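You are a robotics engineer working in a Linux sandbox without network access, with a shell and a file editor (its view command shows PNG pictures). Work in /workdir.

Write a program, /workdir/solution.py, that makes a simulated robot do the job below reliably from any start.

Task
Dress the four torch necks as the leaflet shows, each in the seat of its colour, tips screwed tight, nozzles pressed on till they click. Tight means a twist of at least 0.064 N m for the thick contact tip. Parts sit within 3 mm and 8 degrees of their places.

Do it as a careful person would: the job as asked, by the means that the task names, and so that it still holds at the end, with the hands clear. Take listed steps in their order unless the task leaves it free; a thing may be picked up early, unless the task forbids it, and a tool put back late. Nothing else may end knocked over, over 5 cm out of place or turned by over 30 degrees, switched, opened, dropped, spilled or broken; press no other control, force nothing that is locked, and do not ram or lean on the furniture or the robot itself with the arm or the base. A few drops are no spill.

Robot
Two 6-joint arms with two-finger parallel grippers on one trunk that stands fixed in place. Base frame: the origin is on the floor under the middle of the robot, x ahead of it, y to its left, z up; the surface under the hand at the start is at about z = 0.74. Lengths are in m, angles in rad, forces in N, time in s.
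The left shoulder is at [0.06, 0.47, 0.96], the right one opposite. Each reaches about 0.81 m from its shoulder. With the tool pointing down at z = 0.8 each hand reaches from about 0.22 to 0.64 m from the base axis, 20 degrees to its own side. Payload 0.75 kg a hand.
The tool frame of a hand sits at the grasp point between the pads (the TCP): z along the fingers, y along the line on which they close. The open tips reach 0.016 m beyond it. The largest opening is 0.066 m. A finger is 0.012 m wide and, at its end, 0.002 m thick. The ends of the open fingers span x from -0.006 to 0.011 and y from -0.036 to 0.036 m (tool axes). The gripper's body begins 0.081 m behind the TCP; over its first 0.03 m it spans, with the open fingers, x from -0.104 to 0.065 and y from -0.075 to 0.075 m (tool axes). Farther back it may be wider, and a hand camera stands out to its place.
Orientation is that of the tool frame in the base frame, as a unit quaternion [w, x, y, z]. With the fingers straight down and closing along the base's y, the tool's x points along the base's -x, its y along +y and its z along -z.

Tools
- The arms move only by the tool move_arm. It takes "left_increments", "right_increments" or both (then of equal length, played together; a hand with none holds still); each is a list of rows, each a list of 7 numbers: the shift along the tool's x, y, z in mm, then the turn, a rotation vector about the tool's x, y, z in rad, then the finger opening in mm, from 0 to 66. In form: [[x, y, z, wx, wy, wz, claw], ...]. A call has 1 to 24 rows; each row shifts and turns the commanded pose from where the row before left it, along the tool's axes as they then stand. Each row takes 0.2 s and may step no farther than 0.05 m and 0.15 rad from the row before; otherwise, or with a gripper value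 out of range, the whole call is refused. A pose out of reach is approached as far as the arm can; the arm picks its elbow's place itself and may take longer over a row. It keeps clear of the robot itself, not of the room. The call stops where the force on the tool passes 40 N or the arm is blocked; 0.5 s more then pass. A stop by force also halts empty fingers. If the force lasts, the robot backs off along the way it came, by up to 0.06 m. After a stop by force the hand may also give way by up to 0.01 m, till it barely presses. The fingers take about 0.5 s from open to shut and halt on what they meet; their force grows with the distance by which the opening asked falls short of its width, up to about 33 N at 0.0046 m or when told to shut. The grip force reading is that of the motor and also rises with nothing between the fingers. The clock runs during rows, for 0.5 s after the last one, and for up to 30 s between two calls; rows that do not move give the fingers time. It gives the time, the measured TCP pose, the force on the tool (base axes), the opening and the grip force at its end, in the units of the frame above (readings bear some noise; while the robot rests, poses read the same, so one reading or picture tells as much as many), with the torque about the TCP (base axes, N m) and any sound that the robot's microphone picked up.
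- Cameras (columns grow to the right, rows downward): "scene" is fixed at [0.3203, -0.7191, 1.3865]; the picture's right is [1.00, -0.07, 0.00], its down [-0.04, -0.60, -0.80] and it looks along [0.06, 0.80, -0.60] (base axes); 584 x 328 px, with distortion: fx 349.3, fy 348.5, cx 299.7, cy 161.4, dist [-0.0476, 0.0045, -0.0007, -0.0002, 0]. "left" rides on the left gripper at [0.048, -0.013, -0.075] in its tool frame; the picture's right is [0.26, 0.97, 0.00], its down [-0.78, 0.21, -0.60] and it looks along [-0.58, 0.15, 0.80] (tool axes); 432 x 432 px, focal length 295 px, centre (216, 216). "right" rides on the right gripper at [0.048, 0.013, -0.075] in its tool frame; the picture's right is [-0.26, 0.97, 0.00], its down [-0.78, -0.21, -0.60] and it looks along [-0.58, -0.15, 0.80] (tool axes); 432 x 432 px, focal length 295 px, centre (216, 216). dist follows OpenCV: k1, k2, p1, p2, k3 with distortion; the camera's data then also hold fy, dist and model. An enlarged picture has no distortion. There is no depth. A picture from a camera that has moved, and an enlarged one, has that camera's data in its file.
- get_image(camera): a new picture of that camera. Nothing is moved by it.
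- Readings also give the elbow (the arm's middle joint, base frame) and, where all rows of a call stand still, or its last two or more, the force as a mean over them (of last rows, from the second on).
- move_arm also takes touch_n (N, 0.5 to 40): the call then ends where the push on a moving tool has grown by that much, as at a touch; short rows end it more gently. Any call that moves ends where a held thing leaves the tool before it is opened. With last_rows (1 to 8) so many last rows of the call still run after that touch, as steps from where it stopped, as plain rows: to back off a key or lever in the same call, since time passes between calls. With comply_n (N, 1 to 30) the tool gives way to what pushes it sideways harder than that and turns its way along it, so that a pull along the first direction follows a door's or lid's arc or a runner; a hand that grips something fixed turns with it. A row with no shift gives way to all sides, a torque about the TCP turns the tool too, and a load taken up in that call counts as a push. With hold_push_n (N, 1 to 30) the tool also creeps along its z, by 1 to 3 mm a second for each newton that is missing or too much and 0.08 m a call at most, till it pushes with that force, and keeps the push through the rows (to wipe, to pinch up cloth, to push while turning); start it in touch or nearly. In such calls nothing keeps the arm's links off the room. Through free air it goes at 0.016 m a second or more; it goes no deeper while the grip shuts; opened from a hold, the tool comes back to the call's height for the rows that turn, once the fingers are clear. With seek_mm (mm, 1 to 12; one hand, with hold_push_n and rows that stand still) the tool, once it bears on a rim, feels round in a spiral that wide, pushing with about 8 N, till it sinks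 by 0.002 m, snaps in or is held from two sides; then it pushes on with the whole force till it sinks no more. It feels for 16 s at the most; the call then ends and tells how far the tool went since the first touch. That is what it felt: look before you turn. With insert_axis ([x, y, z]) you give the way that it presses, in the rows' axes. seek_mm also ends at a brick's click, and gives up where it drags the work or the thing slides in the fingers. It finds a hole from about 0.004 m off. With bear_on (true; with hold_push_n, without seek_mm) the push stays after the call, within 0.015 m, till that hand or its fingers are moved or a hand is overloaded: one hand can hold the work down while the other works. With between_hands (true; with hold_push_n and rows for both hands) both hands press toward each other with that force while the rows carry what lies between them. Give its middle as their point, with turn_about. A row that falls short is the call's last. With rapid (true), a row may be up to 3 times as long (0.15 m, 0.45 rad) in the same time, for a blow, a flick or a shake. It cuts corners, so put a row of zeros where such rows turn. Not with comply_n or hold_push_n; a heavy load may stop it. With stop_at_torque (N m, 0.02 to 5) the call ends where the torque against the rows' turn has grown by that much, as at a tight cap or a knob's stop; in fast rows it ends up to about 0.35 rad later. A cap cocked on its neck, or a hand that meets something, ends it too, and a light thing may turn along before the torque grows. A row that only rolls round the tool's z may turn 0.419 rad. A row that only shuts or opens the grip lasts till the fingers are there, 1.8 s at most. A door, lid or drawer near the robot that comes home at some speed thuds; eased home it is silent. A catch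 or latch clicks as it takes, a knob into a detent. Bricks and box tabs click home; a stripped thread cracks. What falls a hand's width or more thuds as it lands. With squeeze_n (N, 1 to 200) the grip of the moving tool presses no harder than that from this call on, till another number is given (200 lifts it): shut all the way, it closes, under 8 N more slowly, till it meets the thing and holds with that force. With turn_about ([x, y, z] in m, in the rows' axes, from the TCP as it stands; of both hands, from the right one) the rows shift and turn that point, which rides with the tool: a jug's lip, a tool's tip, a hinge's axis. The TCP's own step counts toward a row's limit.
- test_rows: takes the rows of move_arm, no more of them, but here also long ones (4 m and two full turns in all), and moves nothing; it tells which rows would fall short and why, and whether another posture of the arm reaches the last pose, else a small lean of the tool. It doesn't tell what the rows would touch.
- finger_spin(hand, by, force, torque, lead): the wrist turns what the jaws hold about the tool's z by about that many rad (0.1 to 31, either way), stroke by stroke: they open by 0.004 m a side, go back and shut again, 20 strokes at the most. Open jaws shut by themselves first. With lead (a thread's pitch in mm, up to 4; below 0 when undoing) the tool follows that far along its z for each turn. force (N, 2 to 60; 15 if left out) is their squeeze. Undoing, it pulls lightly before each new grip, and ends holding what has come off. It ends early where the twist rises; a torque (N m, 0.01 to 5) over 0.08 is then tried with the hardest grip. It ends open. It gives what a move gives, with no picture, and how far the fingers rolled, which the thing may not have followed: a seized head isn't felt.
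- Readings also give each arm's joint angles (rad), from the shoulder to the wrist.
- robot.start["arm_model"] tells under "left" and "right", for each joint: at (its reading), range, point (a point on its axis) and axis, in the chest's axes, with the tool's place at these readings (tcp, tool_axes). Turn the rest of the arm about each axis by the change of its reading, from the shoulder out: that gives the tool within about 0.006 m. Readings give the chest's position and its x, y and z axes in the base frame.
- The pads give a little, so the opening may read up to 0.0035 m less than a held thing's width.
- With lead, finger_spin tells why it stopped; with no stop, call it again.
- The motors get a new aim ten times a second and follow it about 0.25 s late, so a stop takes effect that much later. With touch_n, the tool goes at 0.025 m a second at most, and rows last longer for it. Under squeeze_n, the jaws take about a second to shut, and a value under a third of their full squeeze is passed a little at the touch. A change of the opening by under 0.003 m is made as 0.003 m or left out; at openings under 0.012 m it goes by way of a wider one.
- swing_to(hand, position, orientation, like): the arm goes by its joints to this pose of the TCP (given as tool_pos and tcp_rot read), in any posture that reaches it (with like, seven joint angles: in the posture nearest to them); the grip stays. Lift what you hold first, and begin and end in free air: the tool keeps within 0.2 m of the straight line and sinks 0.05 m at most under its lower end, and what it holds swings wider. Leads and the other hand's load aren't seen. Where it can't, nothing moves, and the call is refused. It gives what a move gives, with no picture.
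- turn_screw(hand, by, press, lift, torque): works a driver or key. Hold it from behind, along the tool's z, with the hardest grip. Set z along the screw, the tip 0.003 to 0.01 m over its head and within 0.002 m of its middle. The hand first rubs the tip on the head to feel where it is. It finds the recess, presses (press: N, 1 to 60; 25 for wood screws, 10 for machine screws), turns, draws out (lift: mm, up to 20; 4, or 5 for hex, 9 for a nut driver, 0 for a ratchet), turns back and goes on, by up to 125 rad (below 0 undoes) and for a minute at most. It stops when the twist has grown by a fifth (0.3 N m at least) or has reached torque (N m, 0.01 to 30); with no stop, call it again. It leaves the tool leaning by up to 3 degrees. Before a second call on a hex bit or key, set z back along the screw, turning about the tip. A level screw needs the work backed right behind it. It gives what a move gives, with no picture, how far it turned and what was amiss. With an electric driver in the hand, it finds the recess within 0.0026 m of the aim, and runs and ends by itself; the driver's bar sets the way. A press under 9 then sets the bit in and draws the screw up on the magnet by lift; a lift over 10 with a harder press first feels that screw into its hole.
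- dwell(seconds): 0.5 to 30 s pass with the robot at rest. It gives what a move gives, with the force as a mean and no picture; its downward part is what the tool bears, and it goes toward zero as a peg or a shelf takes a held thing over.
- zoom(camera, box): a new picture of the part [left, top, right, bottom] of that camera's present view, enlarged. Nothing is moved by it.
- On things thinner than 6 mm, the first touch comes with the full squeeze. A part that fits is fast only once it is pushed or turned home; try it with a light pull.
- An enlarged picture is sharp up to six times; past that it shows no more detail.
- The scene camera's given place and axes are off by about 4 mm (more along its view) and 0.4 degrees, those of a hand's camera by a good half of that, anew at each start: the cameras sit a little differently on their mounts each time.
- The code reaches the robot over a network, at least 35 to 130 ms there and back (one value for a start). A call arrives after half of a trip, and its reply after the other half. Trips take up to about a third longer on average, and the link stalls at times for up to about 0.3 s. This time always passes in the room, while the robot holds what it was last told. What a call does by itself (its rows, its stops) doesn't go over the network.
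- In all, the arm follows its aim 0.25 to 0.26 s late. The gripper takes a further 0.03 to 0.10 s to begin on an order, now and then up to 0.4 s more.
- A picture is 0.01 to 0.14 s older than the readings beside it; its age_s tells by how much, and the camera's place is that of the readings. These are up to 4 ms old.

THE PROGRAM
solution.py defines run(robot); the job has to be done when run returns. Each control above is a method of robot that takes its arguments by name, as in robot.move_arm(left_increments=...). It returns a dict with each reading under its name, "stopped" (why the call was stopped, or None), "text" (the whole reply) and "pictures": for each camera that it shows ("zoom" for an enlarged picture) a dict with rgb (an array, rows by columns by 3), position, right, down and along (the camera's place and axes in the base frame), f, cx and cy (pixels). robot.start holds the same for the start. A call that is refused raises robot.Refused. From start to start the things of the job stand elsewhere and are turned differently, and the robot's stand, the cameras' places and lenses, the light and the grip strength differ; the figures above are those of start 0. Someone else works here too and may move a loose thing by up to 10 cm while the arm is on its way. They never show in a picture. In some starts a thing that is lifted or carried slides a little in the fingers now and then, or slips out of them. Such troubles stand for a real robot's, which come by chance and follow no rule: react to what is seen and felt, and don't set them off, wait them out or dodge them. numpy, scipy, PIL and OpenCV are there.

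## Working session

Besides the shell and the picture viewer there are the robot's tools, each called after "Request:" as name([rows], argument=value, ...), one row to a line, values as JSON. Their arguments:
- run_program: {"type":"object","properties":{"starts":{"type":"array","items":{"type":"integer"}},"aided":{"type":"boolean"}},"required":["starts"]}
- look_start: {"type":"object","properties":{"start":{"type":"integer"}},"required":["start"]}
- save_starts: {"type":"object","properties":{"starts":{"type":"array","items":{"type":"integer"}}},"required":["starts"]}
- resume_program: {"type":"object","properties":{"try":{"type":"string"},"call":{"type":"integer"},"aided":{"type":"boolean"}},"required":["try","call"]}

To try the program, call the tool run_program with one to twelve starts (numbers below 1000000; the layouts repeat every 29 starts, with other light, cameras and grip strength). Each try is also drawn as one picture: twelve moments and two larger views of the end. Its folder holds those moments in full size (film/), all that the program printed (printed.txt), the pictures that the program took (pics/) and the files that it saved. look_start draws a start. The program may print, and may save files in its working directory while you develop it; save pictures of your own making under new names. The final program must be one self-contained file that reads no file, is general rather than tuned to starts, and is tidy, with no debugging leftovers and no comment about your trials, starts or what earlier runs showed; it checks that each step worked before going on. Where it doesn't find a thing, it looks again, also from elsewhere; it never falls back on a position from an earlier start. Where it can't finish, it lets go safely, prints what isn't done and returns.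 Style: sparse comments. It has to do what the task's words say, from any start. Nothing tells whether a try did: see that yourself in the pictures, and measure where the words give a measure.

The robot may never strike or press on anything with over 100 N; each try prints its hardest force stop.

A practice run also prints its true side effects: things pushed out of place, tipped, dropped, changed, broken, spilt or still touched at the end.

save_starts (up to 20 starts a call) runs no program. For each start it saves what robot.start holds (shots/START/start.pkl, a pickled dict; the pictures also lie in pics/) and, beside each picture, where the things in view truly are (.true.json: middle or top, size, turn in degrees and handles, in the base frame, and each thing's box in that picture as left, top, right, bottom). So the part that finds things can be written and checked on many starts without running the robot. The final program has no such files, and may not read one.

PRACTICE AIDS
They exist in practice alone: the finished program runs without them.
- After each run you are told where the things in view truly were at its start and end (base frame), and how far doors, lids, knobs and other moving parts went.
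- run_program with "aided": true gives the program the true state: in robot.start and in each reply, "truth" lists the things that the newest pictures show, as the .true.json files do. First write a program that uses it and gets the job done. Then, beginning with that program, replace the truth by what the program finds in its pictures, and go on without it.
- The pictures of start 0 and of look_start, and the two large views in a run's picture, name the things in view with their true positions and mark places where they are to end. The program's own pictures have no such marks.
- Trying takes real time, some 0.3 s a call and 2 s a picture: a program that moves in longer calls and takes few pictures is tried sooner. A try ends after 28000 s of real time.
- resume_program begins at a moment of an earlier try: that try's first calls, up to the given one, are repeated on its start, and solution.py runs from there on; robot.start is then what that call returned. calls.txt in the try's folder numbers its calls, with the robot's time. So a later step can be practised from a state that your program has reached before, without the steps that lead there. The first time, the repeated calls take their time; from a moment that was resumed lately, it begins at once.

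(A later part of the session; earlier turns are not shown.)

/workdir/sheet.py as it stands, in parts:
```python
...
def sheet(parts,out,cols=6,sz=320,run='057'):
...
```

```bash
cd /workdir && diff -r src_057 src | grep -v "^Only" | head -90; cat src/{kin,view,shapes,world,arm,bench,parts,find,plan,skills,job}.py > solution.py && python -m py_compile solution.py && awk 'length>120' solution.py | wc -l && wc -l solution.py && cp solution.py final_068.py && cp -r src src_068 && (python -m pyflakes solution.py 2>&1 | head); grep -n "open(\|pickle\|imread\|np.load" solution.py
```

```text
diff -r src_057/dev.py src/dev.py
106c106
< def _askew(who, r, shape, base, heights, sights):
---
> def _askew(who, r, shape, base, heights, leans, sights):
diff -r src_057/job.py src/job.py
134c134
<                 fit = fit_askew(shape, self.locate(seat, views), heights, sights)
---
>                 fit = fit_askew(shape, self.locate(seat, views), heights, (0.1, 0.4, 0.9), sights)
187c187
<             if neck.station is self.seat_of(neck) and not neck.home:
---
>             if neck.station.is_seat and not neck.home:
diff -r src_057/parts.py src/parts.py
125,126c125,126
< def fit_askew(shape, base, heights, sights):
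<     """Fits a part that hangs on the neck at base, starting from these heights and from a lean to each side."""
---
> def fit_askew(shape, base, heights, leans, sights):
>     """Fits a part that is caught askew on the station at base, starting from these heights and leans to each side."""
132c132
<     return max(map(fit, *combinations(heights, (0.1, 0.4, 0.9), range(6))), key=support)
---
>     return max(map(fit, *combinations(heights, leans, range(6))), key=support)
diff -r src_057/skills.py src/skills.py
324a325
>         self.unjam(arm, mouth[2] - FOOT)
328a330,335
>     def unjam(self, arm, height):
>         """Frees a neck that jams on its way down to this height by feeling round; pushing would only tip it."""
>         for _ in range(3):
>             if 0.004 < (arm.T @ arm.held.T)[2, 3] - height < FOOT - 0.0035:
>                 arm.seek()
> 
339a347,348
>         if thing.shape is NECK:
>             self.unjam(arm, height)
365a375,380
>         if shape is NECK and station.is_seat and share < 0.6:
>             jammed = fit_askew(NECK, base, heights, (0.1, 0.2, 0.3), sights)
>             x, y, z = (jammed[0] - base)[:3, 3]
>             if jammed[1] > 0.65 and support(jammed) > 70 and np.hypot(x, y) < 0.006 and z > 0.003:
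>                 thing.T, thing.proud, thing.home = jammed[0], z, False
>                 return thing.T
404,405c419,423
<         thing.T, arm.held = inv(T) @ thing.T, thing
<         self.push_home(arm, (T @ thing.T)[2, 3] - thing.proud, station)
---
>         P, thing.T, arm.held = thing.T, inv(T) @ thing.T, thing
>         if P[2, 2] < 0.999:
>             upright = pose(rot(np.cross(P[:3, 2], EZ)) @ P[:3, :3], apply(station.T, thing.proud * EZ))
>             arm.glide(upright @ inv(thing.T), force=0 * EZ)
>         self.push_home(arm, P[2, 3] - thing.proud, station)
0
2532 solution.py
python3.13: No module named pyflakes
```

Request:
run_program(starts=[100,102,90,91,92,93,94,95,97,99,103,104])

```text
start 100: the program ran to its end; ended at 3267 s after 1912 calls; force stops 0; side effects: none; picture: runs/068_start100/film.png
truly, at the start (base frame, m): white torch neck middle [0.5, 0.265, 0.811], turned -70.0 degrees; insulator ring middle [0.366, 0.383, 0.745], turned 33.0 degrees; gas diffuser middle [0.611, 0.003, 0.749], turned -115.0 degrees; blue torch neck middle [0.36, 0.265, 0.811], turned -125.0 degrees; insulator ring middle [0.41, 0.19, 0.745], turned -10.0 degrees; gas diffuser middle [0.296, 0.074, 0.749], turned -64.0 degrees; red torch neck middle [0.57, 0.265, 0.811], turned -30.0 degrees; insulator ring middle [0.62, 0.082, 0.745], turned -18.0 degrees; gas diffuser middle [0.534, -0.216, 0.749], turned -92.0 degrees; green torch neck middle [0.43, 0.265, 0.811], turned -90.0 degrees; insulator ring middle [0.352, -0.037, 0.745], turned -80.0 degrees; gas diffuser middle [0.605, -0.232, 0.749], turned 86.0 degrees; thick contact tip middle [0.3, -0.01, 0.746], turned -63.0 degrees; wide gas nozzle middle [0.442, -0.134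, 0.754], turned 165.0 degrees; thick contact tip middle [0.361, -0.155, 0.746], turned 164.0 degrees; wide gas nozzle middle [0.462, 0.0, 0.754], turned -170.0 degrees
truly, at the end (base frame, m): white torch neck middle [0.525, 0.128, 0.819], turned -90.0 degrees; insulator ring middle [0.525, -0.016, 0.842], turned -27.0 degrees; blue torch neck middle [0.525, 0.056, 0.819], turned -91.0 degrees; insulator ring middle [0.525, 0.056, 0.842], turned -97.0 degrees; red torch neck middle [0.525, -0.016, 0.819], turned -90.0 degrees; insulator ring middle [0.525, 0.128, 0.842], turned -2.0 degrees; green torch neck middle [0.525, -0.088, 0.819], turned 90.0 degrees; insulator ring middle [0.525, -0.088, 0.842], turned -90.0 degrees; wide gas nozzle middle [0.525, -0.088, 0.88], turned -140.0 degrees; thick contact tip middle [0.525, -0.088, 0.895], turned -173.0 degrees; wide gas nozzle middle [0.525, 0.128, 0.88], turned 158.0 degrees; thick contact tip middle [0.525, 0.128, 0.895], turned 148.0 degrees; wide gas nozzle middle [0.525, -0.016, 0.88], turned -39.0 degrees; wide gas nozzle middle [0.525, 0.056, 0.881], turned -56.0 degrees; yellow roll box middle [0.335, -0.44, 0.755], turned -82.0 degrees; blue hose plug middle [0.295, 0.49, 0.747], turned -180.0 degrees
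setback: the nozzle is not where it was seen
setback: the tip does not turn square between the fingers
All four necks are dressed.

start 102: the program ran to its end; ended at 2894 s after 1625 calls; force stops 0; side effects: none; picture: runs/068_start102/film.png
truly, at the start (base frame, m): white torch neck middle [0.5, 0.265, 0.811], turned -70.0 degrees; insulator ring middle [0.45, -0.104, 0.745], turned 147.0 degrees; gas diffuser middle [0.296, -0.065, 0.749], turned 113.0 degrees; blue torch neck middle [0.36, 0.265, 0.811], turned -125.0 degrees; insulator ring middle [0.614, 0.127, 0.745], turned 76.0 degrees; gas diffuser middle [0.595, -0.08, 0.749], turned 9.0 degrees; red torch neck middle [0.57, 0.265, 0.811], turned -30.0 degrees; insulator ring middle [0.422, -0.156, 0.745], turned -88.0 degrees; gas diffuser middle [0.61, -0.277, 0.749], turned 108.0 degrees; green torch neck middle [0.43, 0.265, 0.811], turned -90.0 degrees; insulator ring middle [0.558, -0.241, 0.745], turned -135.0 degrees; gas diffuser middle [0.629, -0.135, 0.749], turned -80.0 degrees; thick contact tip middle [0.337, -0.034, 0.746], turned -102.0 degrees; wide gas nozzle middle [0.295, -0.13, 0.754], turned -46.0 degrees; thick contact tip middle [0.363, -0.156, 0.746], turned -128.0 degrees; wide gas nozzle middle [0.319, -0.221, 0.754], turned -1.0 degrees
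truly, at the end (base frame, m): white torch neck middle [0.525, 0.128, 0.819], turned -91.0 degrees; insulator ring middle [0.525, -0.016, 0.842], turned 176.0 degrees; blue torch neck middle [0.525, 0.056, 0.819], turned 89.0 degrees; insulator ring middle [0.525, 0.128, 0.842], turned 147.0 degrees; red torch neck middle [0.525, -0.016, 0.819], turned -92.0 degrees; insulator ring middle [0.525, 0.056, 0.842], turned -178.0 degrees; green torch neck middle [0.525, -0.088, 0.819], turned 89.0 degrees; insulator ring middle [0.526, -0.088, 0.842], turned -125.0 degrees; thick contact tip middle [0.525, 0.056, 0.895], turned -147.0 degrees; wide gas nozzle middle [0.525, 0.056, 0.88], turned -160.0 degrees; thick contact tip middle [0.525, -0.088, 0.895], turned -152.0 degrees; wide gas nozzle middle [0.525, -0.016, 0.88], turned -161.0 degrees; wide gas nozzle middle [0.525, -0.088, 0.88], turned -138.0 degrees; thick contact tip middle [0.525, 0.128, 0.895], turned 156.0 degrees; wide gas nozzle middle [0.525, 0.128, 0.881], turned -110.0 degrees; yellow roll box middle [0.335, -0.44, 0.755], turned -82.0 degrees
All four necks are dressed.

start 90: the program ran to its end; ended at 2667 s after 1521 calls; force stops 0; side effects: none; picture: runs/068_start90/film.png
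truly, at the start (base frame, m): white torch neck middle [0.5, 0.265, 0.811], turned -70.0 degrees; insulator ring middle [0.64, 0.127, 0.745], turned 4.0 degrees; gas diffuser middle [0.603, -0.167, 0.749], turned 12.0 degrees; blue torch neck middle [0.36, 0.265, 0.811], turned -125.0 degrees; insulator ring middle [0.507, 0.346, 0.745], turned -32.0 degrees; gas diffuser middle [0.34, -0.291, 0.749], turned 84.0 degrees; red torch neck middle [0.57, 0.265, 0.811], turned -30.0 degrees; insulator ring middle [0.596, 0.201, 0.745], turned 34.0 degrees; gas diffuser middle [0.344, -0.108, 0.749], turned 168.0 degrees; green torch neck middle [0.43, 0.265, 0.811], turned -90.0 degrees; insulator ring middle [0.455, 0.166, 0.745], turned 174.0 degrees; gas diffuser middle [0.461, 0.076, 0.749], turned 106.0 degrees; thick contact tip middle [0.328, 0.072, 0.746], turned 75.0 degrees; wide gas nozzle middle [0.419, -0.147, 0.754], turned 102.0 degrees; thick contact tip middle [0.291, -0.159, 0.746], turned 22.0 degrees; wide gas nozzle middle [0.639, -0.226, 0.754], turned 36.0 degrees
truly, at the end (base frame, m): white torch neck middle [0.525, 0.128, 0.819], turned -90.0 degrees; insulator ring middle [0.525, -0.088, 0.842], turned 34.0 degrees; blue torch neck middle [0.525, 0.056, 0.819], turned -91.0 degrees; insulator ring middle [0.525, -0.016, 0.842], turned -32.0 degrees; red torch neck middle [0.525, -0.016, 0.819], turned -91.0 degrees; insulator ring middle [0.525, 0.057, 0.842], turned 77.0 degrees; green torch neck middle [0.525, -0.088, 0.819], turned 89.0 degrees; insulator ring middle [0.525, 0.129, 0.842], turned 127.0 degrees; thick contact tip middle [0.525, 0.128, 0.895], turned 143.0 degrees; wide gas nozzle middle [0.525, -0.088, 0.88], turned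 -143.0 degrees; thick contact tip middle [0.525, -0.088, 0.895], turned -133.0 degrees; wide gas nozzle middle [0.525, 0.056, 0.88], turned -158.0 degrees; wide gas nozzle middle [0.525, 0.128, 0.881], turned -143.0 degrees; thick contact tip middle [0.525, 0.056, 0.895], turned 105.0 degrees; wide gas nozzle middle [0.525, -0.016, 0.88], turned -162.0 degrees; yellow roll box middle [0.335, -0.44, 0.755], turned -82.0 degrees
setback: the nozzle has moved
All four necks are dressed.

start 91: the program ran to its end; ended at 3038 s after 1563 calls; force stops 0; side effects: none; picture: runs/068_start91/film.png
truly, at the start (base frame, m): white torch neck middle [0.45, 0.115, 0.811], turned -70.0 degrees; insulator ring middle [0.274, -0.132, 0.745], turned -140.0 degrees; gas diffuser middle [0.493, -0.439, 0.749], turned -16.0 degrees; blue torch neck middle [0.31, 0.115, 0.811], turned -125.0 degrees; insulator ring middle [0.3, 0.008, 0.745], turned 74.0 degrees; gas diffuser middle [0.431, -0.332, 0.749], turned 0.0 degrees; red torch neck middle [0.52, 0.115, 0.811], turned -30.0 degrees; insulator ring middle [0.537, 0.049, 0.745], turned 165.0 degrees; gas diffuser middle [0.261, -0.377, 0.749], turned 105.0 degrees; green torch neck middle [0.38, 0.115, 0.811], turned -90.0 degrees; insulator ring middle [0.385, -0.407, 0.745], turned 107.0 degrees; gas diffuser middle [0.654, -0.308, 0.749], turned 106.0 degrees; wide gas nozzle middle [0.565, -0.313, 0.754], turned -169.0 degrees; thick contact tip middle [0.485, -0.347, 0.746], turned 4.0 degrees; wide gas nozzle middle [0.533, -0.249, 0.754], turned -8.0 degrees; thick contact tip middle [0.249, -0.269, 0.746], turned 5.0 degrees
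truly, at the end (base frame, m): white torch neck middle [0.475, -0.022, 0.819], turned -91.0 degrees; blue torch neck middle [0.475, -0.094, 0.819], turned -91.0 degrees; red torch neck middle [0.475, -0.166, 0.819], turned 89.0 degrees; insulator ring middle [0.475, -0.022, 0.842], turned -170.0 degrees; green torch neck middle [0.475, -0.238, 0.819], turned -91.0 degrees; insulator ring middle [0.476, -0.238, 0.842], turned -120.0 degrees; thick contact tip middle [0.475, -0.166, 0.895], turned 69.0 degrees; wide gas nozzle middle [0.476, -0.093, 0.881], turned -85.0 degrees; wide gas nozzle middle [0.475, -0.022, 0.881], turned 158.0 degrees; thick contact tip middle [0.475, -0.238, 0.895], turned -168.0 degrees; wide gas nozzle middle [0.476, -0.165, 0.881], turned -142.0 degrees; wide gas nozzle middle [0.475, -0.238, 0.881], turned -151.0 degrees; yellow roll box middle [0.285, -0.59, 0.755], turned -82.0 degrees; yellow hose plug middle [0.29, 0.34, 0.747], turned -180.0 degrees; blue hose plug middle [0.245, 0.34, 0.747], turned -180.0 degrees; red hose plug middle [0.335, 0.34, 0.747], turned -180.0 degrees
All four necks are dressed.

start 92: the program ran to its end; ended at 2734 s after 1472 calls; force stops 0; side effects: none; picture: runs/068_start92/film.png
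truly, at the start (base frame, m): white torch neck middle [0.45, 0.365, 0.811], turned -70.0 degrees; insulator ring middle [0.247, 0.103, 0.745], turned 86.0 degrees; gas diffuser middle [0.415, 0.057, 0.749], turned 127.0 degrees; blue torch neck middle [0.31, 0.365, 0.811], turned -125.0 degrees; insulator ring middle [0.389, 0.289, 0.745], turned -117.0 degrees; red torch neck middle [0.52, 0.365, 0.811], turned -30.0 degrees; insulator ring middle [0.29, -0.02, 0.745], turned 61.0 degrees; gas diffuser middle [0.303, 0.209, 0.749], turned 60.0 degrees; green torch neck middle [0.38, 0.365, 0.811], turned -90.0 degrees; insulator ring middle [0.249, 0.257, 0.745], turned -115.0 degrees; thick contact tip middle [0.58, 0.328, 0.746], turned 62.0 degrees; wide gas nozzle middle [0.558, 0.02, 0.754], turned 23.0 degrees; thick contact tip middle [0.588, -0.098, 0.746], turned -82.0 degrees; wide gas nozzle middle [0.462, -0.073, 0.754], turned -26.0 degrees; wide gas nozzle middle [0.316, -0.167, 0.754], turned -156.0 degrees; thick contact tip middle [0.474, 0.319, 0.746], turned 141.0 degrees
truly, at the end (base frame, m): white torch neck middle [0.475, 0.228, 0.819], turned -91.0 degrees; insulator ring middle [0.475, 0.084, 0.842], turned 151.0 degrees; blue torch neck middle [0.475, 0.156, 0.819], turned -91.0 degrees; insulator ring middle [0.475, 0.156, 0.842], turned -18.0 degrees; red torch neck middle [0.475, 0.084, 0.819], turned -91.0 degrees; insulator ring middle [0.475, 0.228, 0.842], turned 89.0 degrees; green torch neck middle [0.475, 0.012, 0.819], turned 89.0 degrees; insulator ring middle [0.475, 0.012, 0.842], turned 9.0 degrees; wide gas nozzle middle [0.475, 0.155, 0.881], turned -167.0 degrees; wide gas nozzle middle [0.475, 0.011, 0.881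], turned -132.0 degrees; thick contact tip middle [0.475, 0.012, 0.895], turned -136.0 degrees; wide gas nozzle middle [0.475, 0.084, 0.88], turned -155.0 degrees; wide gas nozzle middle [0.476, 0.228, 0.881], turned 150.0 degrees; blue tip box middle [0.28, -0.438, 0.752], turned -96.0 degrees; orange nozzle box middle [0.375, -0.425, 0.755], turned -86.0 degrees; yellow roll box middle [0.285, -0.34, 0.755], turned -82.0 degrees
setback: the tip is not where it was seen
All four necks are dressed.

start 93: the program ran to its end; ended at 2854 s after 1613 calls; force stops 0; side effects: none; picture: runs/068_start93/film.png
truly, at the start (base frame, m): white torch neck middle [0.5, 0.365, 0.811], turned -70.0 degrees; insulator ring middle [0.295, 0.425, 0.745], turned 98.0 degrees; gas diffuser middle [0.525, -0.117, 0.749], turned -36.0 degrees; blue torch neck middle [0.36, 0.365, 0.811], turned -125.0 degrees; insulator ring middle [0.45, 0.468, 0.745], turned 46.0 degrees; gas diffuser middle [0.404, -0.174, 0.749], turned 138.0 degrees; red torch neck middle [0.57, 0.365, 0.811], turned -30.0 degrees; insulator ring middle [0.617, 0.08, 0.745], turned -116.0 degrees; gas diffuser middle [0.358, -0.111, 0.749], turned 173.0 degrees; green torch neck middle [0.43, 0.365, 0.811], turned -90.0 degrees; insulator ring middle [0.366, 0.016, 0.745], turned 165.0 degrees; gas diffuser middle [0.599, 0.029, 0.749], turned 113.0 degrees; thick contact tip middle [0.427, 0.008, 0.746], turned 140.0 degrees; wide gas nozzle middle [0.464, 0.043, 0.754], turned -90.0 degrees; thick contact tip middle [0.633, -0.056, 0.746], turned 73.0 degrees; wide gas nozzle middle [0.481, -0.083, 0.754], turned -99.0 degrees
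truly, at the end (base frame, m): white torch neck middle [0.525, 0.228, 0.819], turned -91.0 degrees; insulator ring middle [0.525, 0.156, 0.842], turned -153.0 degrees; blue torch neck middle [0.525, 0.156, 0.819], turned -90.0 degrees; insulator ring middle [0.525, 0.012, 0.842], turned 23.0 degrees; red torch neck middle [0.525, 0.084, 0.819], turned 90.0 degrees; insulator ring middle [0.525, 0.228, 0.842], turned 44.0 degrees; green torch neck middle [0.525, 0.012, 0.819], turned 88.0 degrees; insulator ring middle [0.525, 0.084, 0.842], turned 142.0 degrees; wide gas nozzle middle [0.525, 0.228, 0.881], turned 169.0 degrees; thick contact tip middle [0.525, 0.012, 0.895], turned -52.0 degrees; wide gas nozzle middle [0.525, 0.084, 0.88], turned -9.0 degrees; thick contact tip middle [0.525, 0.084, 0.895], turned 145.0 degrees; wide gas nozzle middle [0.525, 0.012, 0.881], turned -146.0 degrees; thick contact tip middle [0.525, 0.156, 0.895], turned 107.0 degrees; wide gas nozzle middle [0.525, 0.156, 0.88], turned 170.0 degrees; blue tip box middle [0.33, -0.438, 0.752], turned -96.0 degrees
setback: stopped in row 4 (right hand): the held thing left the tool; the commanded pose is now the measured one
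setback: the tip is not where it was seen
All four necks are dressed.

start 94: the program ran to its end; ended at 3091 s after 1616 calls; force stops 0; side effects: none; picture: runs/068_start94/film.png
truly, at the start (base frame, m): white torch neck middle [0.5, 0.265, 0.811], turned -70.0 degrees; insulator ring middle [0.454, -0.097, 0.745], turned -118.0 degrees; gas diffuser middle [0.608, -0.012, 0.749], turned 127.0 degrees; blue torch neck middle [0.36, 0.265, 0.811], turned -125.0 degrees; insulator ring middle [0.357, -0.131, 0.745], turned -166.0 degrees; gas diffuser middle [0.3, -0.047, 0.749], turned -46.0 degrees; red torch neck middle [0.57, 0.265, 0.811], turned -30.0 degrees; insulator ring middle [0.349, 0.175, 0.745], turned -31.0 degrees; gas diffuser middle [0.616, -0.226, 0.749], turned 46.0 degrees; green torch neck middle [0.43, 0.265, 0.811], turned -90.0 degrees; insulator ring middle [0.297, -0.249, 0.745], turned 4.0 degrees; gas diffuser middle [0.599, -0.183, 0.749], turned 146.0 degrees; thick contact tip middle [0.634, 0.261, 0.746], turned -65.0 degrees; wide gas nozzle middle [0.589, -0.083, 0.754], turned -15.0 degrees; thick contact tip middle [0.483, 0.21, 0.746], turned 133.0 degrees; wide gas nozzle middle [0.737, -0.267, 0.754], turned 20.0 degrees
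truly, at the end (base frame, m): white torch neck middle [0.525, 0.128, 0.819], turned -91.0 degrees; insulator ring middle [0.525, -0.016, 0.842], turned -92.0 degrees; blue torch neck middle [0.525, 0.056, 0.819], turned 89.0 degrees; insulator ring middle [0.525, 0.056, 0.842], turned 173.0 degrees; red torch neck middle [0.525, -0.016, 0.819], turned -92.0 degrees; insulator ring middle [0.525, 0.128, 0.842], turned 29.0 degrees; green torch neck middle [0.525, -0.088, 0.819], turned 89.0 degrees; insulator ring middle [0.525, -0.088, 0.842], turned -127.0 degrees; wide gas nozzle middle [0.525, -0.088, 0.88], turned -125.0 degrees; thick contact tip middle [0.525, 0.128, 0.895], turned 138.0 degrees; wide gas nozzle middle [0.525, 0.128, 0.88], turned 145.0 degrees; thick contact tip middle [0.525, -0.088, 0.895], turned -142.0 degrees; wide gas nozzle middle [0.526, -0.016, 0.881], turned -115.0 degrees; wide gas nozzle middle [0.525, 0.056, 0.881], turned 171.0 degrees; yellow roll box middle [0.335, -0.44, 0.755], turned -82.0 degrees; blue tip box middle [0.33, -0.538, 0.752], turned -96.0 degrees
All four necks are dressed.

start 95: the program ran to its end; ended at 2960 s after 1635 calls; force stops 0; side effects: none; picture: runs/068_start95/film.png
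truly, at the start (base frame, m): white torch neck middle [0.5, 0.315, 0.811], turned -70.0 degrees; insulator ring middle [0.568, 0.436, 0.745], turned 24.0 degrees; gas diffuser middle [0.329, 0.111, 0.749], turned -51.0 degrees; blue torch neck middle [0.36, 0.315, 0.811], turned -125.0 degrees; insulator ring middle [0.377, 0.411, 0.745], turned 41.0 degrees; gas diffuser middle [0.364, 0.056, 0.749], turned 15.0 degrees; red torch neck middle [0.57, 0.315, 0.811], turned -30.0 degrees; insulator ring middle [0.594, 0.137, 0.745], turned 92.0 degrees; gas diffuser middle [0.28, 0.01, 0.749], turned -18.0 degrees; green torch neck middle [0.43, 0.315, 0.811], turned -90.0 degrees; insulator ring middle [0.583, -0.069, 0.745], turned 80.0 degrees; gas diffuser middle [0.595, 0.071, 0.749], turned -110.0 degrees; thick contact tip middle [0.454, 0.352, 0.746], turned 71.0 degrees; wide gas nozzle middle [0.376, -0.08, 0.754], turned 131.0 degrees; thick contact tip middle [0.344, -0.009, 0.746], turned 123.0 degrees; wide gas nozzle middle [0.391, -0.181, 0.754], turned -121.0 degrees
truly, at the end (base frame, m): white torch neck middle [0.525, 0.178, 0.819], turned -91.0 degrees; insulator ring middle [0.525, 0.178, 0.842], turned -21.0 degrees; blue torch neck middle [0.525, 0.106, 0.819], turned 89.0 degrees; insulator ring middle [0.525, 0.106, 0.842], turned 131.0 degrees; red torch neck middle [0.525, 0.034, 0.819], turned 90.0 degrees; insulator ring middle [0.525, 0.034, 0.842], turned -136.0 degrees; green torch neck middle [0.525, -0.038, 0.819], turned 89.0 degrees; insulator ring middle [0.525, -0.038, 0.842], turned -76.0 degrees; wide gas nozzle middle [0.525, 0.178, 0.881], turned -174.0 degrees; thick contact tip middle [0.525, -0.038, 0.895], turned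 -144.0 degrees; wide gas nozzle middle [0.525, 0.106, 0.88], turned -153.0 degrees; wide gas nozzle middle [0.525, 0.035, 0.881], turned -148.0 degrees; wide gas nozzle middle [0.525, -0.038, 0.881], turned -140.0 degrees; blue tip box middle [0.33, -0.488, 0.752], turned -96.0 degrees; yellow roll box middle [0.335, -0.39, 0.755], turned -82.0 degrees; blue hose plug middle [0.295, 0.54, 0.747], turned -180.0 degrees
All four necks are dressed.

start 97: the program ran to its end; ended at 3470 s after 1777 calls; force stops 0; side effects: none; picture: runs/068_start97/film.png
truly, at the start (base frame, m): white torch neck middle [0.45, 0.365, 0.811], turned -70.0 degrees; insulator ring middle [0.267, -0.088, 0.745], turned 29.0 degrees; gas diffuser middle [0.363, -0.187, 0.749], turned 11.0 degrees; blue torch neck middle [0.31, 0.365, 0.811], turned -125.0 degrees; insulator ring middle [0.38, 0.287, 0.745], turned -1.0 degrees; gas diffuser middle [0.301, 0.18, 0.749], turned 121.0 degrees; red torch neck middle [0.52, 0.365, 0.811], turned -30.0 degrees; insulator ring middle [0.604, 0.31, 0.745], turned -80.0 degrees; gas diffuser middle [0.332, -0.111, 0.749], turned 140.0 degrees; green torch neck middle [0.38, 0.365, 0.811], turned -90.0 degrees; insulator ring middle [0.391, 0.029, 0.745], turned 13.0 degrees; gas diffuser middle [0.606, 0.195, 0.749], turned -114.0 degrees; thick contact tip middle [0.267, 0.425, 0.746], turned 7.0 degrees; wide gas nozzle middle [0.366, -0.04, 0.754], turned -17.0 degrees; thick contact tip middle [0.441, -0.103, 0.746], turned -7.0 degrees; wide gas nozzle middle [0.577, -0.045, 0.754], turned 30.0 degrees
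truly, at the end (base frame, m): white torch neck middle [0.475, 0.228, 0.819], turned -91.0 degrees; insulator ring middle [0.475, 0.228, 0.842], turned 57.0 degrees; blue torch neck middle [0.475, 0.156, 0.819], turned -90.0 degrees; insulator ring middle [0.475, 0.084, 0.842], turned 86.0 degrees; red torch neck middle [0.475, 0.084, 0.819], turned -91.0 degrees; insulator ring middle [0.475, 0.156, 0.842], turned -111.0 degrees; green torch neck middle [0.475, 0.012, 0.819], turned 90.0 degrees; insulator ring middle [0.475, 0.012, 0.842], turned 18.0 degrees; wide gas nozzle middle [0.475, 0.012, 0.88], turned -123.0 degrees; thick contact tip middle [0.475, 0.012, 0.895], turned -123.0 degrees; wide gas nozzle middle [0.475, 0.156, 0.881], turned -153.0 degrees; wide gas nozzle middle [0.475, 0.084, 0.88], turned -161.0 degrees; wide gas nozzle middle [0.475, 0.228, 0.88], turned 130.0 degrees; blue tip box middle [0.28, -0.438, 0.752], turned -96.0 degrees; orange nozzle box middle [0.375, -0.425, 0.755], turned -86.0 degrees; yellow roll box middle [0.285, -0.34, 0.755], turned -82.0 degrees
setback: the nozzle does not turn square between the fingers
setback: the nozzle does not turn square between the fingers
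setback: stopped in row 1 (left hand): the held thing left the tool; the commanded pose is now the measured one
setback: the nozzle has moved
setback: the nozzle is not where it was seen
setback: the nozzle does not turn square between the fingers
setback: the nozzle does not turn square between the fingers
setback: the nozzle has moved
setback: the nozzle does not turn square between the fingers
All four necks are dressed.

start 99: the program ran to its end; ended at 2878 s after 1536 calls; force stops 0; side effects: none; picture: runs/068_start99/film.png
truly, at the start (base frame, m): white torch neck middle [0.5, 0.265, 0.811], turned -70.0 degrees; insulator ring middle [0.331, 0.199, 0.745], turned -124.0 degrees; gas diffuser middle [0.584, -0.16, 0.749], turned -42.0 degrees; blue torch neck middle [0.36, 0.265, 0.811], turned -125.0 degrees; insulator ring middle [0.368, 0.061, 0.745], turned -148.0 degrees; gas diffuser middle [0.594, 0.084, 0.749], turned -30.0 degrees; red torch neck middle [0.57, 0.265, 0.811], turned -30.0 degrees; insulator ring middle [0.423, -0.146, 0.745], turned 71.0 degrees; gas diffuser middle [0.298, -0.02, 0.749], turned -70.0 degrees; green torch neck middle [0.43, 0.265, 0.811], turned -90.0 degrees; insulator ring middle [0.29, -0.142, 0.745], turned 150.0 degrees; gas diffuser middle [0.414, 0.157, 0.749], turned 55.0 degrees; thick contact tip middle [0.426, -0.289, 0.746], turned 147.0 degrees; wide gas nozzle middle [0.501, -0.24, 0.754], turned -55.0 degrees; thick contact tip middle [0.354, -0.177, 0.746], turned -71.0 degrees; wide gas nozzle middle [0.509, -0.196, 0.754], turned 132.0 degrees
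truly, at the end (base frame, m): white torch neck middle [0.525, 0.128, 0.819], turned -91.0 degrees; insulator ring middle [0.525, 0.056, 0.842], turned 134.0 degrees; blue torch neck middle [0.525, 0.056, 0.819], turned -91.0 degrees; insulator ring middle [0.525, 0.128, 0.842], turned -159.0 degrees; red torch neck middle [0.525, -0.016, 0.819], turned -91.0 degrees; insulator ring middle [0.525, -0.088, 0.842], turned 41.0 degrees; green torch neck middle [0.525, -0.088, 0.819], turned 89.0 degrees; insulator ring middle [0.525, -0.016, 0.842], turned -127.0 degrees; thick contact tip middle [0.525, -0.088, 0.895], turned -139.0 degrees; wide gas nozzle middle [0.525, 0.056, 0.88], turned 54.0 degrees; wide gas nozzle middle [0.525, -0.016, 0.881], turned -147.0 degrees; wide gas nozzle middle [0.525, 0.128, 0.88], turned 161.0 degrees; thick contact tip middle [0.525, 0.128, 0.895], turned 155.0 degrees; wide gas nozzle middle [0.526, -0.088, 0.881], turned -131.0 degrees; yellow roll box middle [0.335, -0.44, 0.755], turned -82.0 degrees; blue hose plug middle [0.295, 0.49, 0.747], turned -180.0 degrees
setback: the tip has moved
setback: the nozzle is not where it was seen
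All four necks are dressed.

start 103: the program ran to its end; ended at 1737 s after 836 calls; force stops 0; side effects: none; picture: runs/068_start103/film.png
truly, at the start (base frame, m): white torch neck middle [0.45, 0.315, 0.811], turned -70.0 degrees; insulator ring middle [0.374, 0.202, 0.745], turned -112.0 degrees; gas diffuser middle [0.388, -0.22, 0.749], turned 86.0 degrees; blue torch neck middle [0.31, 0.315, 0.811], turned -125.0 degrees; insulator ring middle [0.285, -0.111, 0.745], turned -120.0 degrees; gas diffuser middle [0.309, 0.181, 0.749], turned 6.0 degrees; red torch neck middle [0.52, 0.315, 0.811], turned -30.0 degrees; insulator ring middle [0.549, 0.249, 0.745], turned 159.0 degrees; gas diffuser middle [0.478, -0.199, 0.749], turned -91.0 degrees; green torch neck middle [0.38, 0.315, 0.811], turned -90.0 degrees; insulator ring middle [0.389, 0.257, 0.745], turned 167.0 degrees; gas diffuser middle [0.282, 0.019, 0.749], turned -31.0 degrees; thick contact tip middle [0.294, 0.126, 0.746], turned -123.0 degrees; wide gas nozzle middle [0.528, -0.005, 0.754], turned 79.0 degrees; thick contact tip middle [0.553, -0.147, 0.746], turned -148.0 degrees; wide gas nozzle middle [0.357, -0.171, 0.754], turned 174.0 degrees
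truly, at the end (base frame, m): white torch neck middle [0.45, 0.315, 0.811], turned -70.0 degrees; insulator ring middle [0.374, 0.202, 0.745], turned -112.0 degrees; gas diffuser middle [0.388, -0.22, 0.749], turned 86.0 degrees; blue torch neck middle [0.635, 0.124, 0.754], turned 176.0 degrees; insulator ring middle [0.285, -0.111, 0.745], turned -120.0 degrees; gas diffuser middle [0.309, 0.181, 0.749], turned 6.0 degrees; red torch neck middle [0.475, 0.034, 0.819], turned -90.0 degrees; insulator ring middle [0.549, 0.249, 0.745], turned 159.0 degrees; gas diffuser middle [0.478, -0.199, 0.749], turned -91.0 degrees; green torch neck middle [0.475, -0.038, 0.819], turned 90.0 degrees; insulator ring middle [0.389, 0.257, 0.745], turned 167.0 degrees; gas diffuser middle [0.282, 0.019, 0.749], turned -31.0 degrees; thick contact tip middle [0.294, 0.126, 0.746], turned -123.0 degrees; wide gas nozzle middle [0.258, -0.201, 0.754], turned -90.0 degrees; thick contact tip middle [0.553, -0.147, 0.746], turned -148.0 degrees; wide gas nozzle middle [0.357, -0.171, 0.754], turned 174.0 degrees
setback: the blue neck is not where it was seen
setback: a neck is missing
setback: a neck is missing
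setback: a neck is missing
setback: a neck is missing
setback: a neck is missing
setback: a neck is missing
setback: a neck is missing
giving up: a neck is missing
Not done: the neck on the white seat, the neck on the blue seat, the ring on the white seat, the ring on the blue seat, the ring on the red seat, the ring on the green seat, the diffuser on the white seat, the diffuser on the blue seat, the diffuser on the red seat, the diffuser on the green seat, the tip on the white seat, the tip on the blue seat, the tip on the red seat, the tip on the green seat, the nozzle on the white seat, the nozzle on the blue seat, the nozzle on the red seat, the nozzle on the green seat

start 104: the program ran to its end; ended at 2785 s after 1471 calls; force stops 0; side effects: none; picture: runs/068_start104/film.png
truly, at the start (base frame, m): white torch neck middle [0.45, 0.115, 0.811], turned -70.0 degrees; insulator ring middle [0.308, -0.003, 0.745], turned 18.0 degrees; gas diffuser middle [0.37, -0.325, 0.749], turned -101.0 degrees; blue torch neck middle [0.31, 0.115, 0.811], turned -125.0 degrees; insulator ring middle [0.573, -0.154, 0.745], turned -27.0 degrees; gas diffuser middle [0.289, -0.263, 0.749], turned -158.0 degrees; red torch neck middle [0.52, 0.115, 0.811], turned -30.0 degrees; gas diffuser middle [0.404, -0.124, 0.749], turned 54.0 degrees; green torch neck middle [0.38, 0.115, 0.811], turned -90.0 degrees; insulator ring middle [0.573, -0.219, 0.745], turned 77.0 degrees; gas diffuser middle [0.676, -0.467, 0.749], turned 74.0 degrees; thick contact tip middle [0.47, 0.212, 0.746], turned -179.0 degrees; wide gas nozzle middle [0.412, -0.2, 0.754], turned -116.0 degrees; wide gas nozzle middle [0.296, -0.172, 0.754], turned -1.0 degrees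; thick contact tip middle [0.417, -0.393, 0.746], turned 174.0 degrees; wide gas nozzle middle [0.567, -0.376, 0.754], turned 130.0 degrees
truly, at the end (base frame, m): white torch neck middle [0.475, -0.022, 0.819], turned -91.0 degrees; insulator ring middle [0.475, -0.238, 0.842], turned -31.0 degrees; gas diffuser middle [0.475, -0.022, 0.873], turned -29.0 degrees; blue torch neck middle [0.475, -0.094, 0.819], turned -92.0 degrees; insulator ring middle [0.475, -0.022, 0.842], turned -23.0 degrees; red torch neck middle [0.475, -0.166, 0.819], turned -92.0 degrees; insulator ring middle [0.475, -0.166, 0.842], turned 145.0 degrees; green torch neck middle [0.475, -0.238, 0.819], turned -91.0 degrees; thick contact tip middle [0.475, -0.022, 0.895], turned 130.0 degrees; wide gas nozzle middle [0.475, -0.022, 0.88], turned -179.0 degrees; wide gas nozzle middle [0.475, -0.094, 0.881], turned -165.0 degrees; thick contact tip middle [0.475, -0.238, 0.895], turned -168.0 degrees; wide gas nozzle middle [0.475, -0.238, 0.88], turned -157.0 degrees; wide gas nozzle middle [0.475, -0.166, 0.881], turned -160.0 degrees; yellow roll box middle [0.285, -0.59, 0.755], turned -82.0 degrees; yellow hose plug middle [0.29, 0.34, 0.747], turned -180.0 degrees
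setback: the hand does not get to the diffuser
All four necks are dressed.
```

```bash
cd /workdir; cat sheet.py; awk 'NR>=200 && NR<=380 {d=$2-p; printf "%s:%s(%.1f) ", $1, substr($4,1,1), d} {p=$2}' runs/068_start103/calls.txt; echo; ls runs/068_start103/pics | grep png | tr '\n' ' ' | cut -c1-2600
```

```text
import cv2,glob,os,numpy as np
def sheet(parts,out,cols=6,sz=320,run='057'):
    ims=[]
    for s,lo,hi in parts:
        fs=sorted(glob.glob(f'runs/{run}_start{s}/pics/*.png'),key=lambda f:int(os.path.basename(f).split('_')[0]))
        for f in fs:
            if lo<=int(os.path.basename(f).split('_')[0])<=hi:
                im=cv2.resize(cv2.imread(f),(sz,sz),interpolation=cv2.INTER_AREA); cv2.putText(im,f'{s}:'+os.path.basename(f)[:-4],(5,18),0,0.55,(0,0,255),2); ims.append(im)
    while len(ims)%cols: ims.append(np.zeros_like(ims[0]))
    cv2.imwrite(f'v/{out}.jpg',np.vstack([np.hstack(ims[i:i+cols]) for i in range(0,len(ims),cols)]),[1,88])
200:g(0.1) 201:z(0.1) 202:z(0.2) 203:m(1.1) 204:m(1.1) 205:m(1.0) 206:m(1.0) 207:m(1.0) 208:m(1.0) 209:m(1.0) 210:m(1.6) 211:m(1.0) 212:m(1.4) 213:m(1.2) 214:m(1.0) 215:m(1.3) 216:m(1.8) 217:g(0.1) 218:z(0.1) 219:m(6.1) 220:m(4.0) 221:g(0.1) 222:m(1.5) 223:m(1.5) 224:m(1.0) 225:m(1.2) 226:m(2.0) 227:m(1.0) 228:m(1.6) 229:g(0.1) 230:z(0.1) 231:m(5.1) 232:m(1.3) 233:g(0.0) 234:z(0.2) 235:z(0.2) 236:m(1.4) 237:m(1.1) 238:m(1.0) 239:m(1.0) 240:m(1.0) 241:m(1.0) 242:m(1.0) 243:m(1.6) 244:m(1.0) 245:m(1.6) 246:m(1.0) 247:m(1.0) 248:m(1.2) 249:m(1.7) 250:g(0.1) 251:z(0.1) 252:m(5.4) 253:g(0.1) 254:m(1.5) 255:m(1.4) 256:m(1.0) 257:m(1.0) 258:m(1.0) 259:m(1.2) 260:m(1.0) 261:m(1.0) 262:m(1.0) 263:m(2.0) 264:m(1.0) 265:m(1.4) 266:g(0.2) 267:z(0.1) 268:m(2.7) 269:m(1.2) 270:g(0.1) 271:z(0.1) 272:z(0.2) 273:m(1.2) 274:m(1.1) 275:m(1.0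) 276:m(1.0) 277:m(1.0) 278:m(1.0) 279:m(1.1) 280:m(1.6) 281:m(1.0) 282:m(18.4) 283:m(1.0) 284:m(1.2) 285:m(1.6) 286:g(0.1) 287:z(0.1) 288:m(10.4) 289:g(0.1) 290:z(0.1) 291:m(10.6) 292:g(0.0) 293:z(0.1) 294:m(12.1) 295:g(0.1) 296:m(3.4) 297:g(0.1) 298:m(2.7) 299:g(0.1) 300:m(2.2) 301:g(0.1) 302:m(3.2) 303:m(3.0) 304:g(0.1) 305:m(3.2) 306:g(0.1) 307:m(13.3) 308:m(3.9) 309:g(0.0) 310:z(0.1) 311:m(9.0) 312:g(0.2) 313:z(0.1) 314:m(10.9) 315:g(0.1) 316:z(0.1) 317:m(2.9) 318:g(0.1) 319:z(0.1) 320:m(3.0) 321:g(0.1) 322:z(0.1) 323:m(3.8) 324:g(0.1) 325:m(2.1) 326:g(0.1) 327:m(2.2) 328:g(0.1) 329:m(2.1) 330:g(0.1) 331:m(1.9) 332:g(0.1) 333:m(1.8) 334:g(0.1) 335:m(2.1) 336:g(0.3) 337:m(1.9) 338:g(0.1) 339:m(3.0) 340:g(0.1) 341:m(4.1) 342:m(3.8) 343:g(0.1) 344:m(1.9) 345:g(0.1) 346:m(2.8) 347:g(0.2) 348:m(2.4) 349:g(0.1) 350:m(2.1) 351:g(0.1) 352:m(1.8) 353:g(0.1) 354:m(15.3) 355:m(3.9) 356:g(0.1) 357:z(0.1) 358:m(8.9) 359:g(0.1) 360:z(0.1) 361:m(10.5) 362:g(0.1) 363:z(0.2) 364:m(2.7) 365:g(0.1) 366:z(0.1) 367:m(2.8) 368:g(0.1) 369:z(0.1) 370:m(9.6) 371:g(0.2) 372:m(2.8) 373:g(0.1) 374:m(3.5) 375:g(0.1) 376:m(2.2) 377:g(0.1) 378:m(5.4) 379:m(1.2) 380:m(3.9) 
000_left.png 000_right.png 000_scene.png 005_left.png 007_left.png 010_left.png 012_left.png 014_left.png 017_left.png 019_left.png 023_left.png 025_left.png 028_left.png 030_left.png 033_left.png 037_left.png 040_left.png 042_left.png 045_left.png 047_left.png 052_right.png 055_right.png 057_right.png 060_right.png 062_right.png 065_right.png 067_right.png 071_right.png 074_right.png 078_right.png 080_right.png 083_right.png 085_right.png 088_right.png 090_right.png 095_left.png 104_left.png 107_left.png 109_left.png 111_left.png 113_left.png 118_right.png 120_right.png 123_right.png 137_right.png 149_zoom.png 154_zoom.png 156_left.png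 167_left.png 180_zoom.png 183_zoom.png 186_left.png 197_left.png 198_zoom.png 203_left.png 204_zoom.png 205_zoom.png 215_left.png 216_zoom.png 218_left.png 228_left.png 229_zoom.png 233_left.png 234_zoom.png 235_zoom.png 251_left.png 252_zoom.png 255_left.png 264_left.png 265_zoom.png 268_left.png 269_zoom.png 270_zoom.png 286_left.png 287_zoom.png 289_left.png 303_left.png 304_zoom.png 307_left.png 308_zoom.png 309_zoom.png 324_left.png 325_zoom.png 327_left.png 328_zoom.png 330_left.png 331_zoom.png 334_left.png 336_left.png 338_left.png 340_left.png 343_right.png 345_right.png 349_left.png 350_zoom.png 352_left.png 353_zoom.png 355_left.png 356_zoom.png 358_left.png 359_zoom.png 361_left.png 362_zoom.png 365_left.png 367_left.png 369_left.png 371_left.png 373_left.png 375_left.png 377_left.png 379_left.png 381_left.png 384_right.png 386_right.png 388_right.png 391_right.png 393_right.png 395_right.png 398_left.png 399_zoom.png 401_left.png 402_zoom.png 405_left.png 406_zoom.png 408_left.png 409_zoom.png 411_left.png 412_zoom.png 414_left.png 416_left.png 418_left.png 420_left.png 424_right.png 427_right.png 431_left.png 432_zoom.png 434_left.png 435_zoom.png 438_left.png 439_zoom.png 441_left.png 442_zoom.png 444_left.png 445_zoom.png 447_left.png 449_left.png 451_left.png 453_left.png 455_left.png 457_left.png 459_left.png 461_left.png 463_left.png 466_right.png 468_right.png 471_right.png 473_right.png 475_right.png 477_right.png 480_left.png 481_zoom.png 483_left.png 484_zoom.png 487_left.png 488_zoom.png 490_left.png 491_zoom.png 493_left.png 494_zoom.png 496_left.png 498_left.png 500_left.png 502_left.png 505_right.png 507_right.png 511_left.png 512_zoom.png 514_left.png 515_zoom.png 517_left.png 518_zoom.png 520_left.png 521_zoom.png 523_left.png 524_zoom.png 526_left.png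 528_left.png 530_left.png 532_left.png 534_left.png 536_left.png 539_left.png 541_left.png 543_left.png 546_right.png 548_right.png 550_right.p
```

View /workdir/runs/068_start103/film.png

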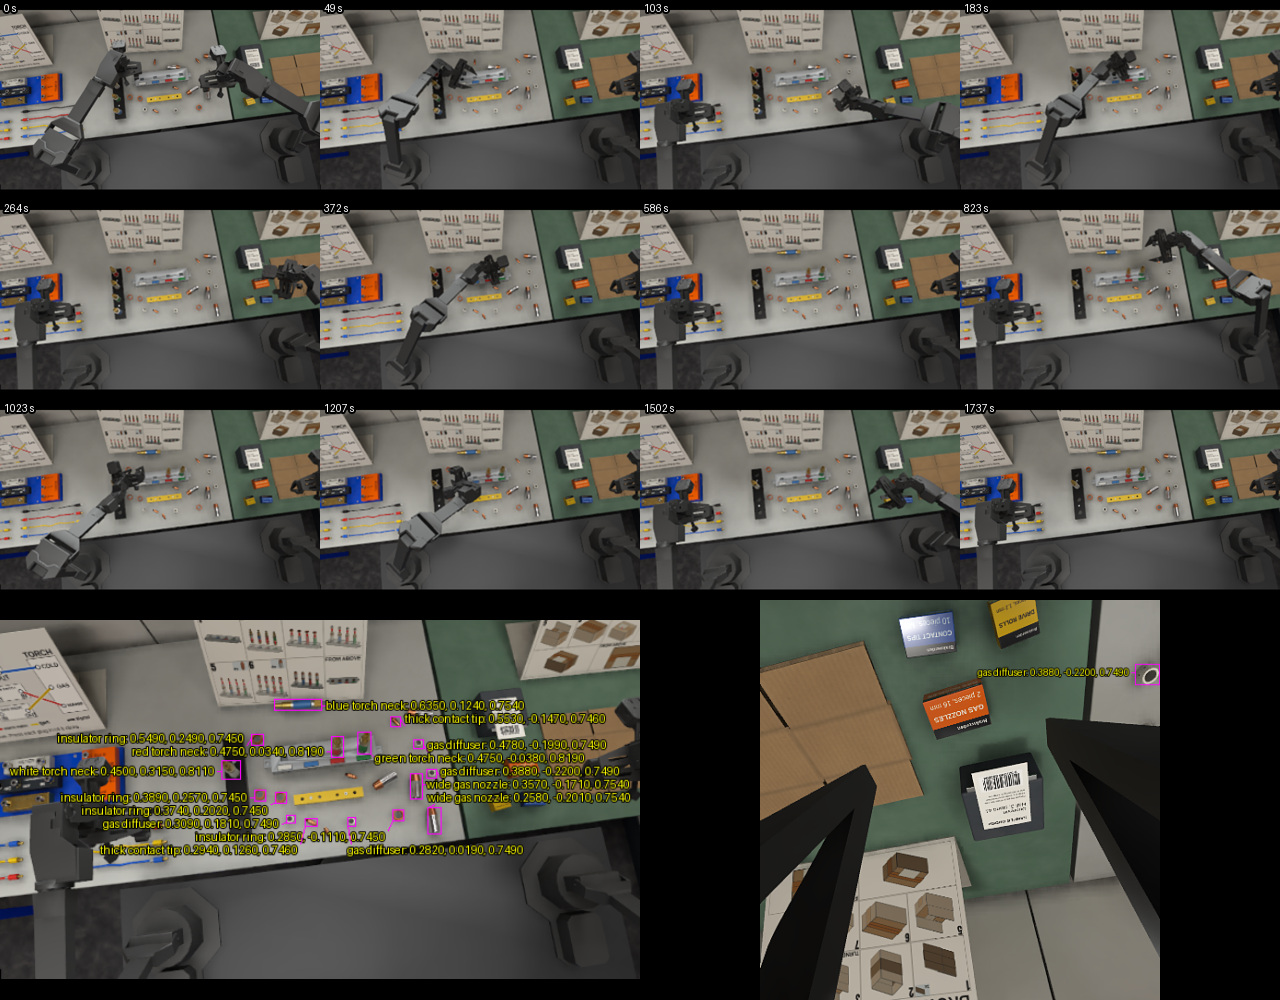

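```bash
cd /workdir && python -c "
from sheet import sheet; sheet([(103,286,336)],'a',5,360,'068')"
```

```text
(no output)
```

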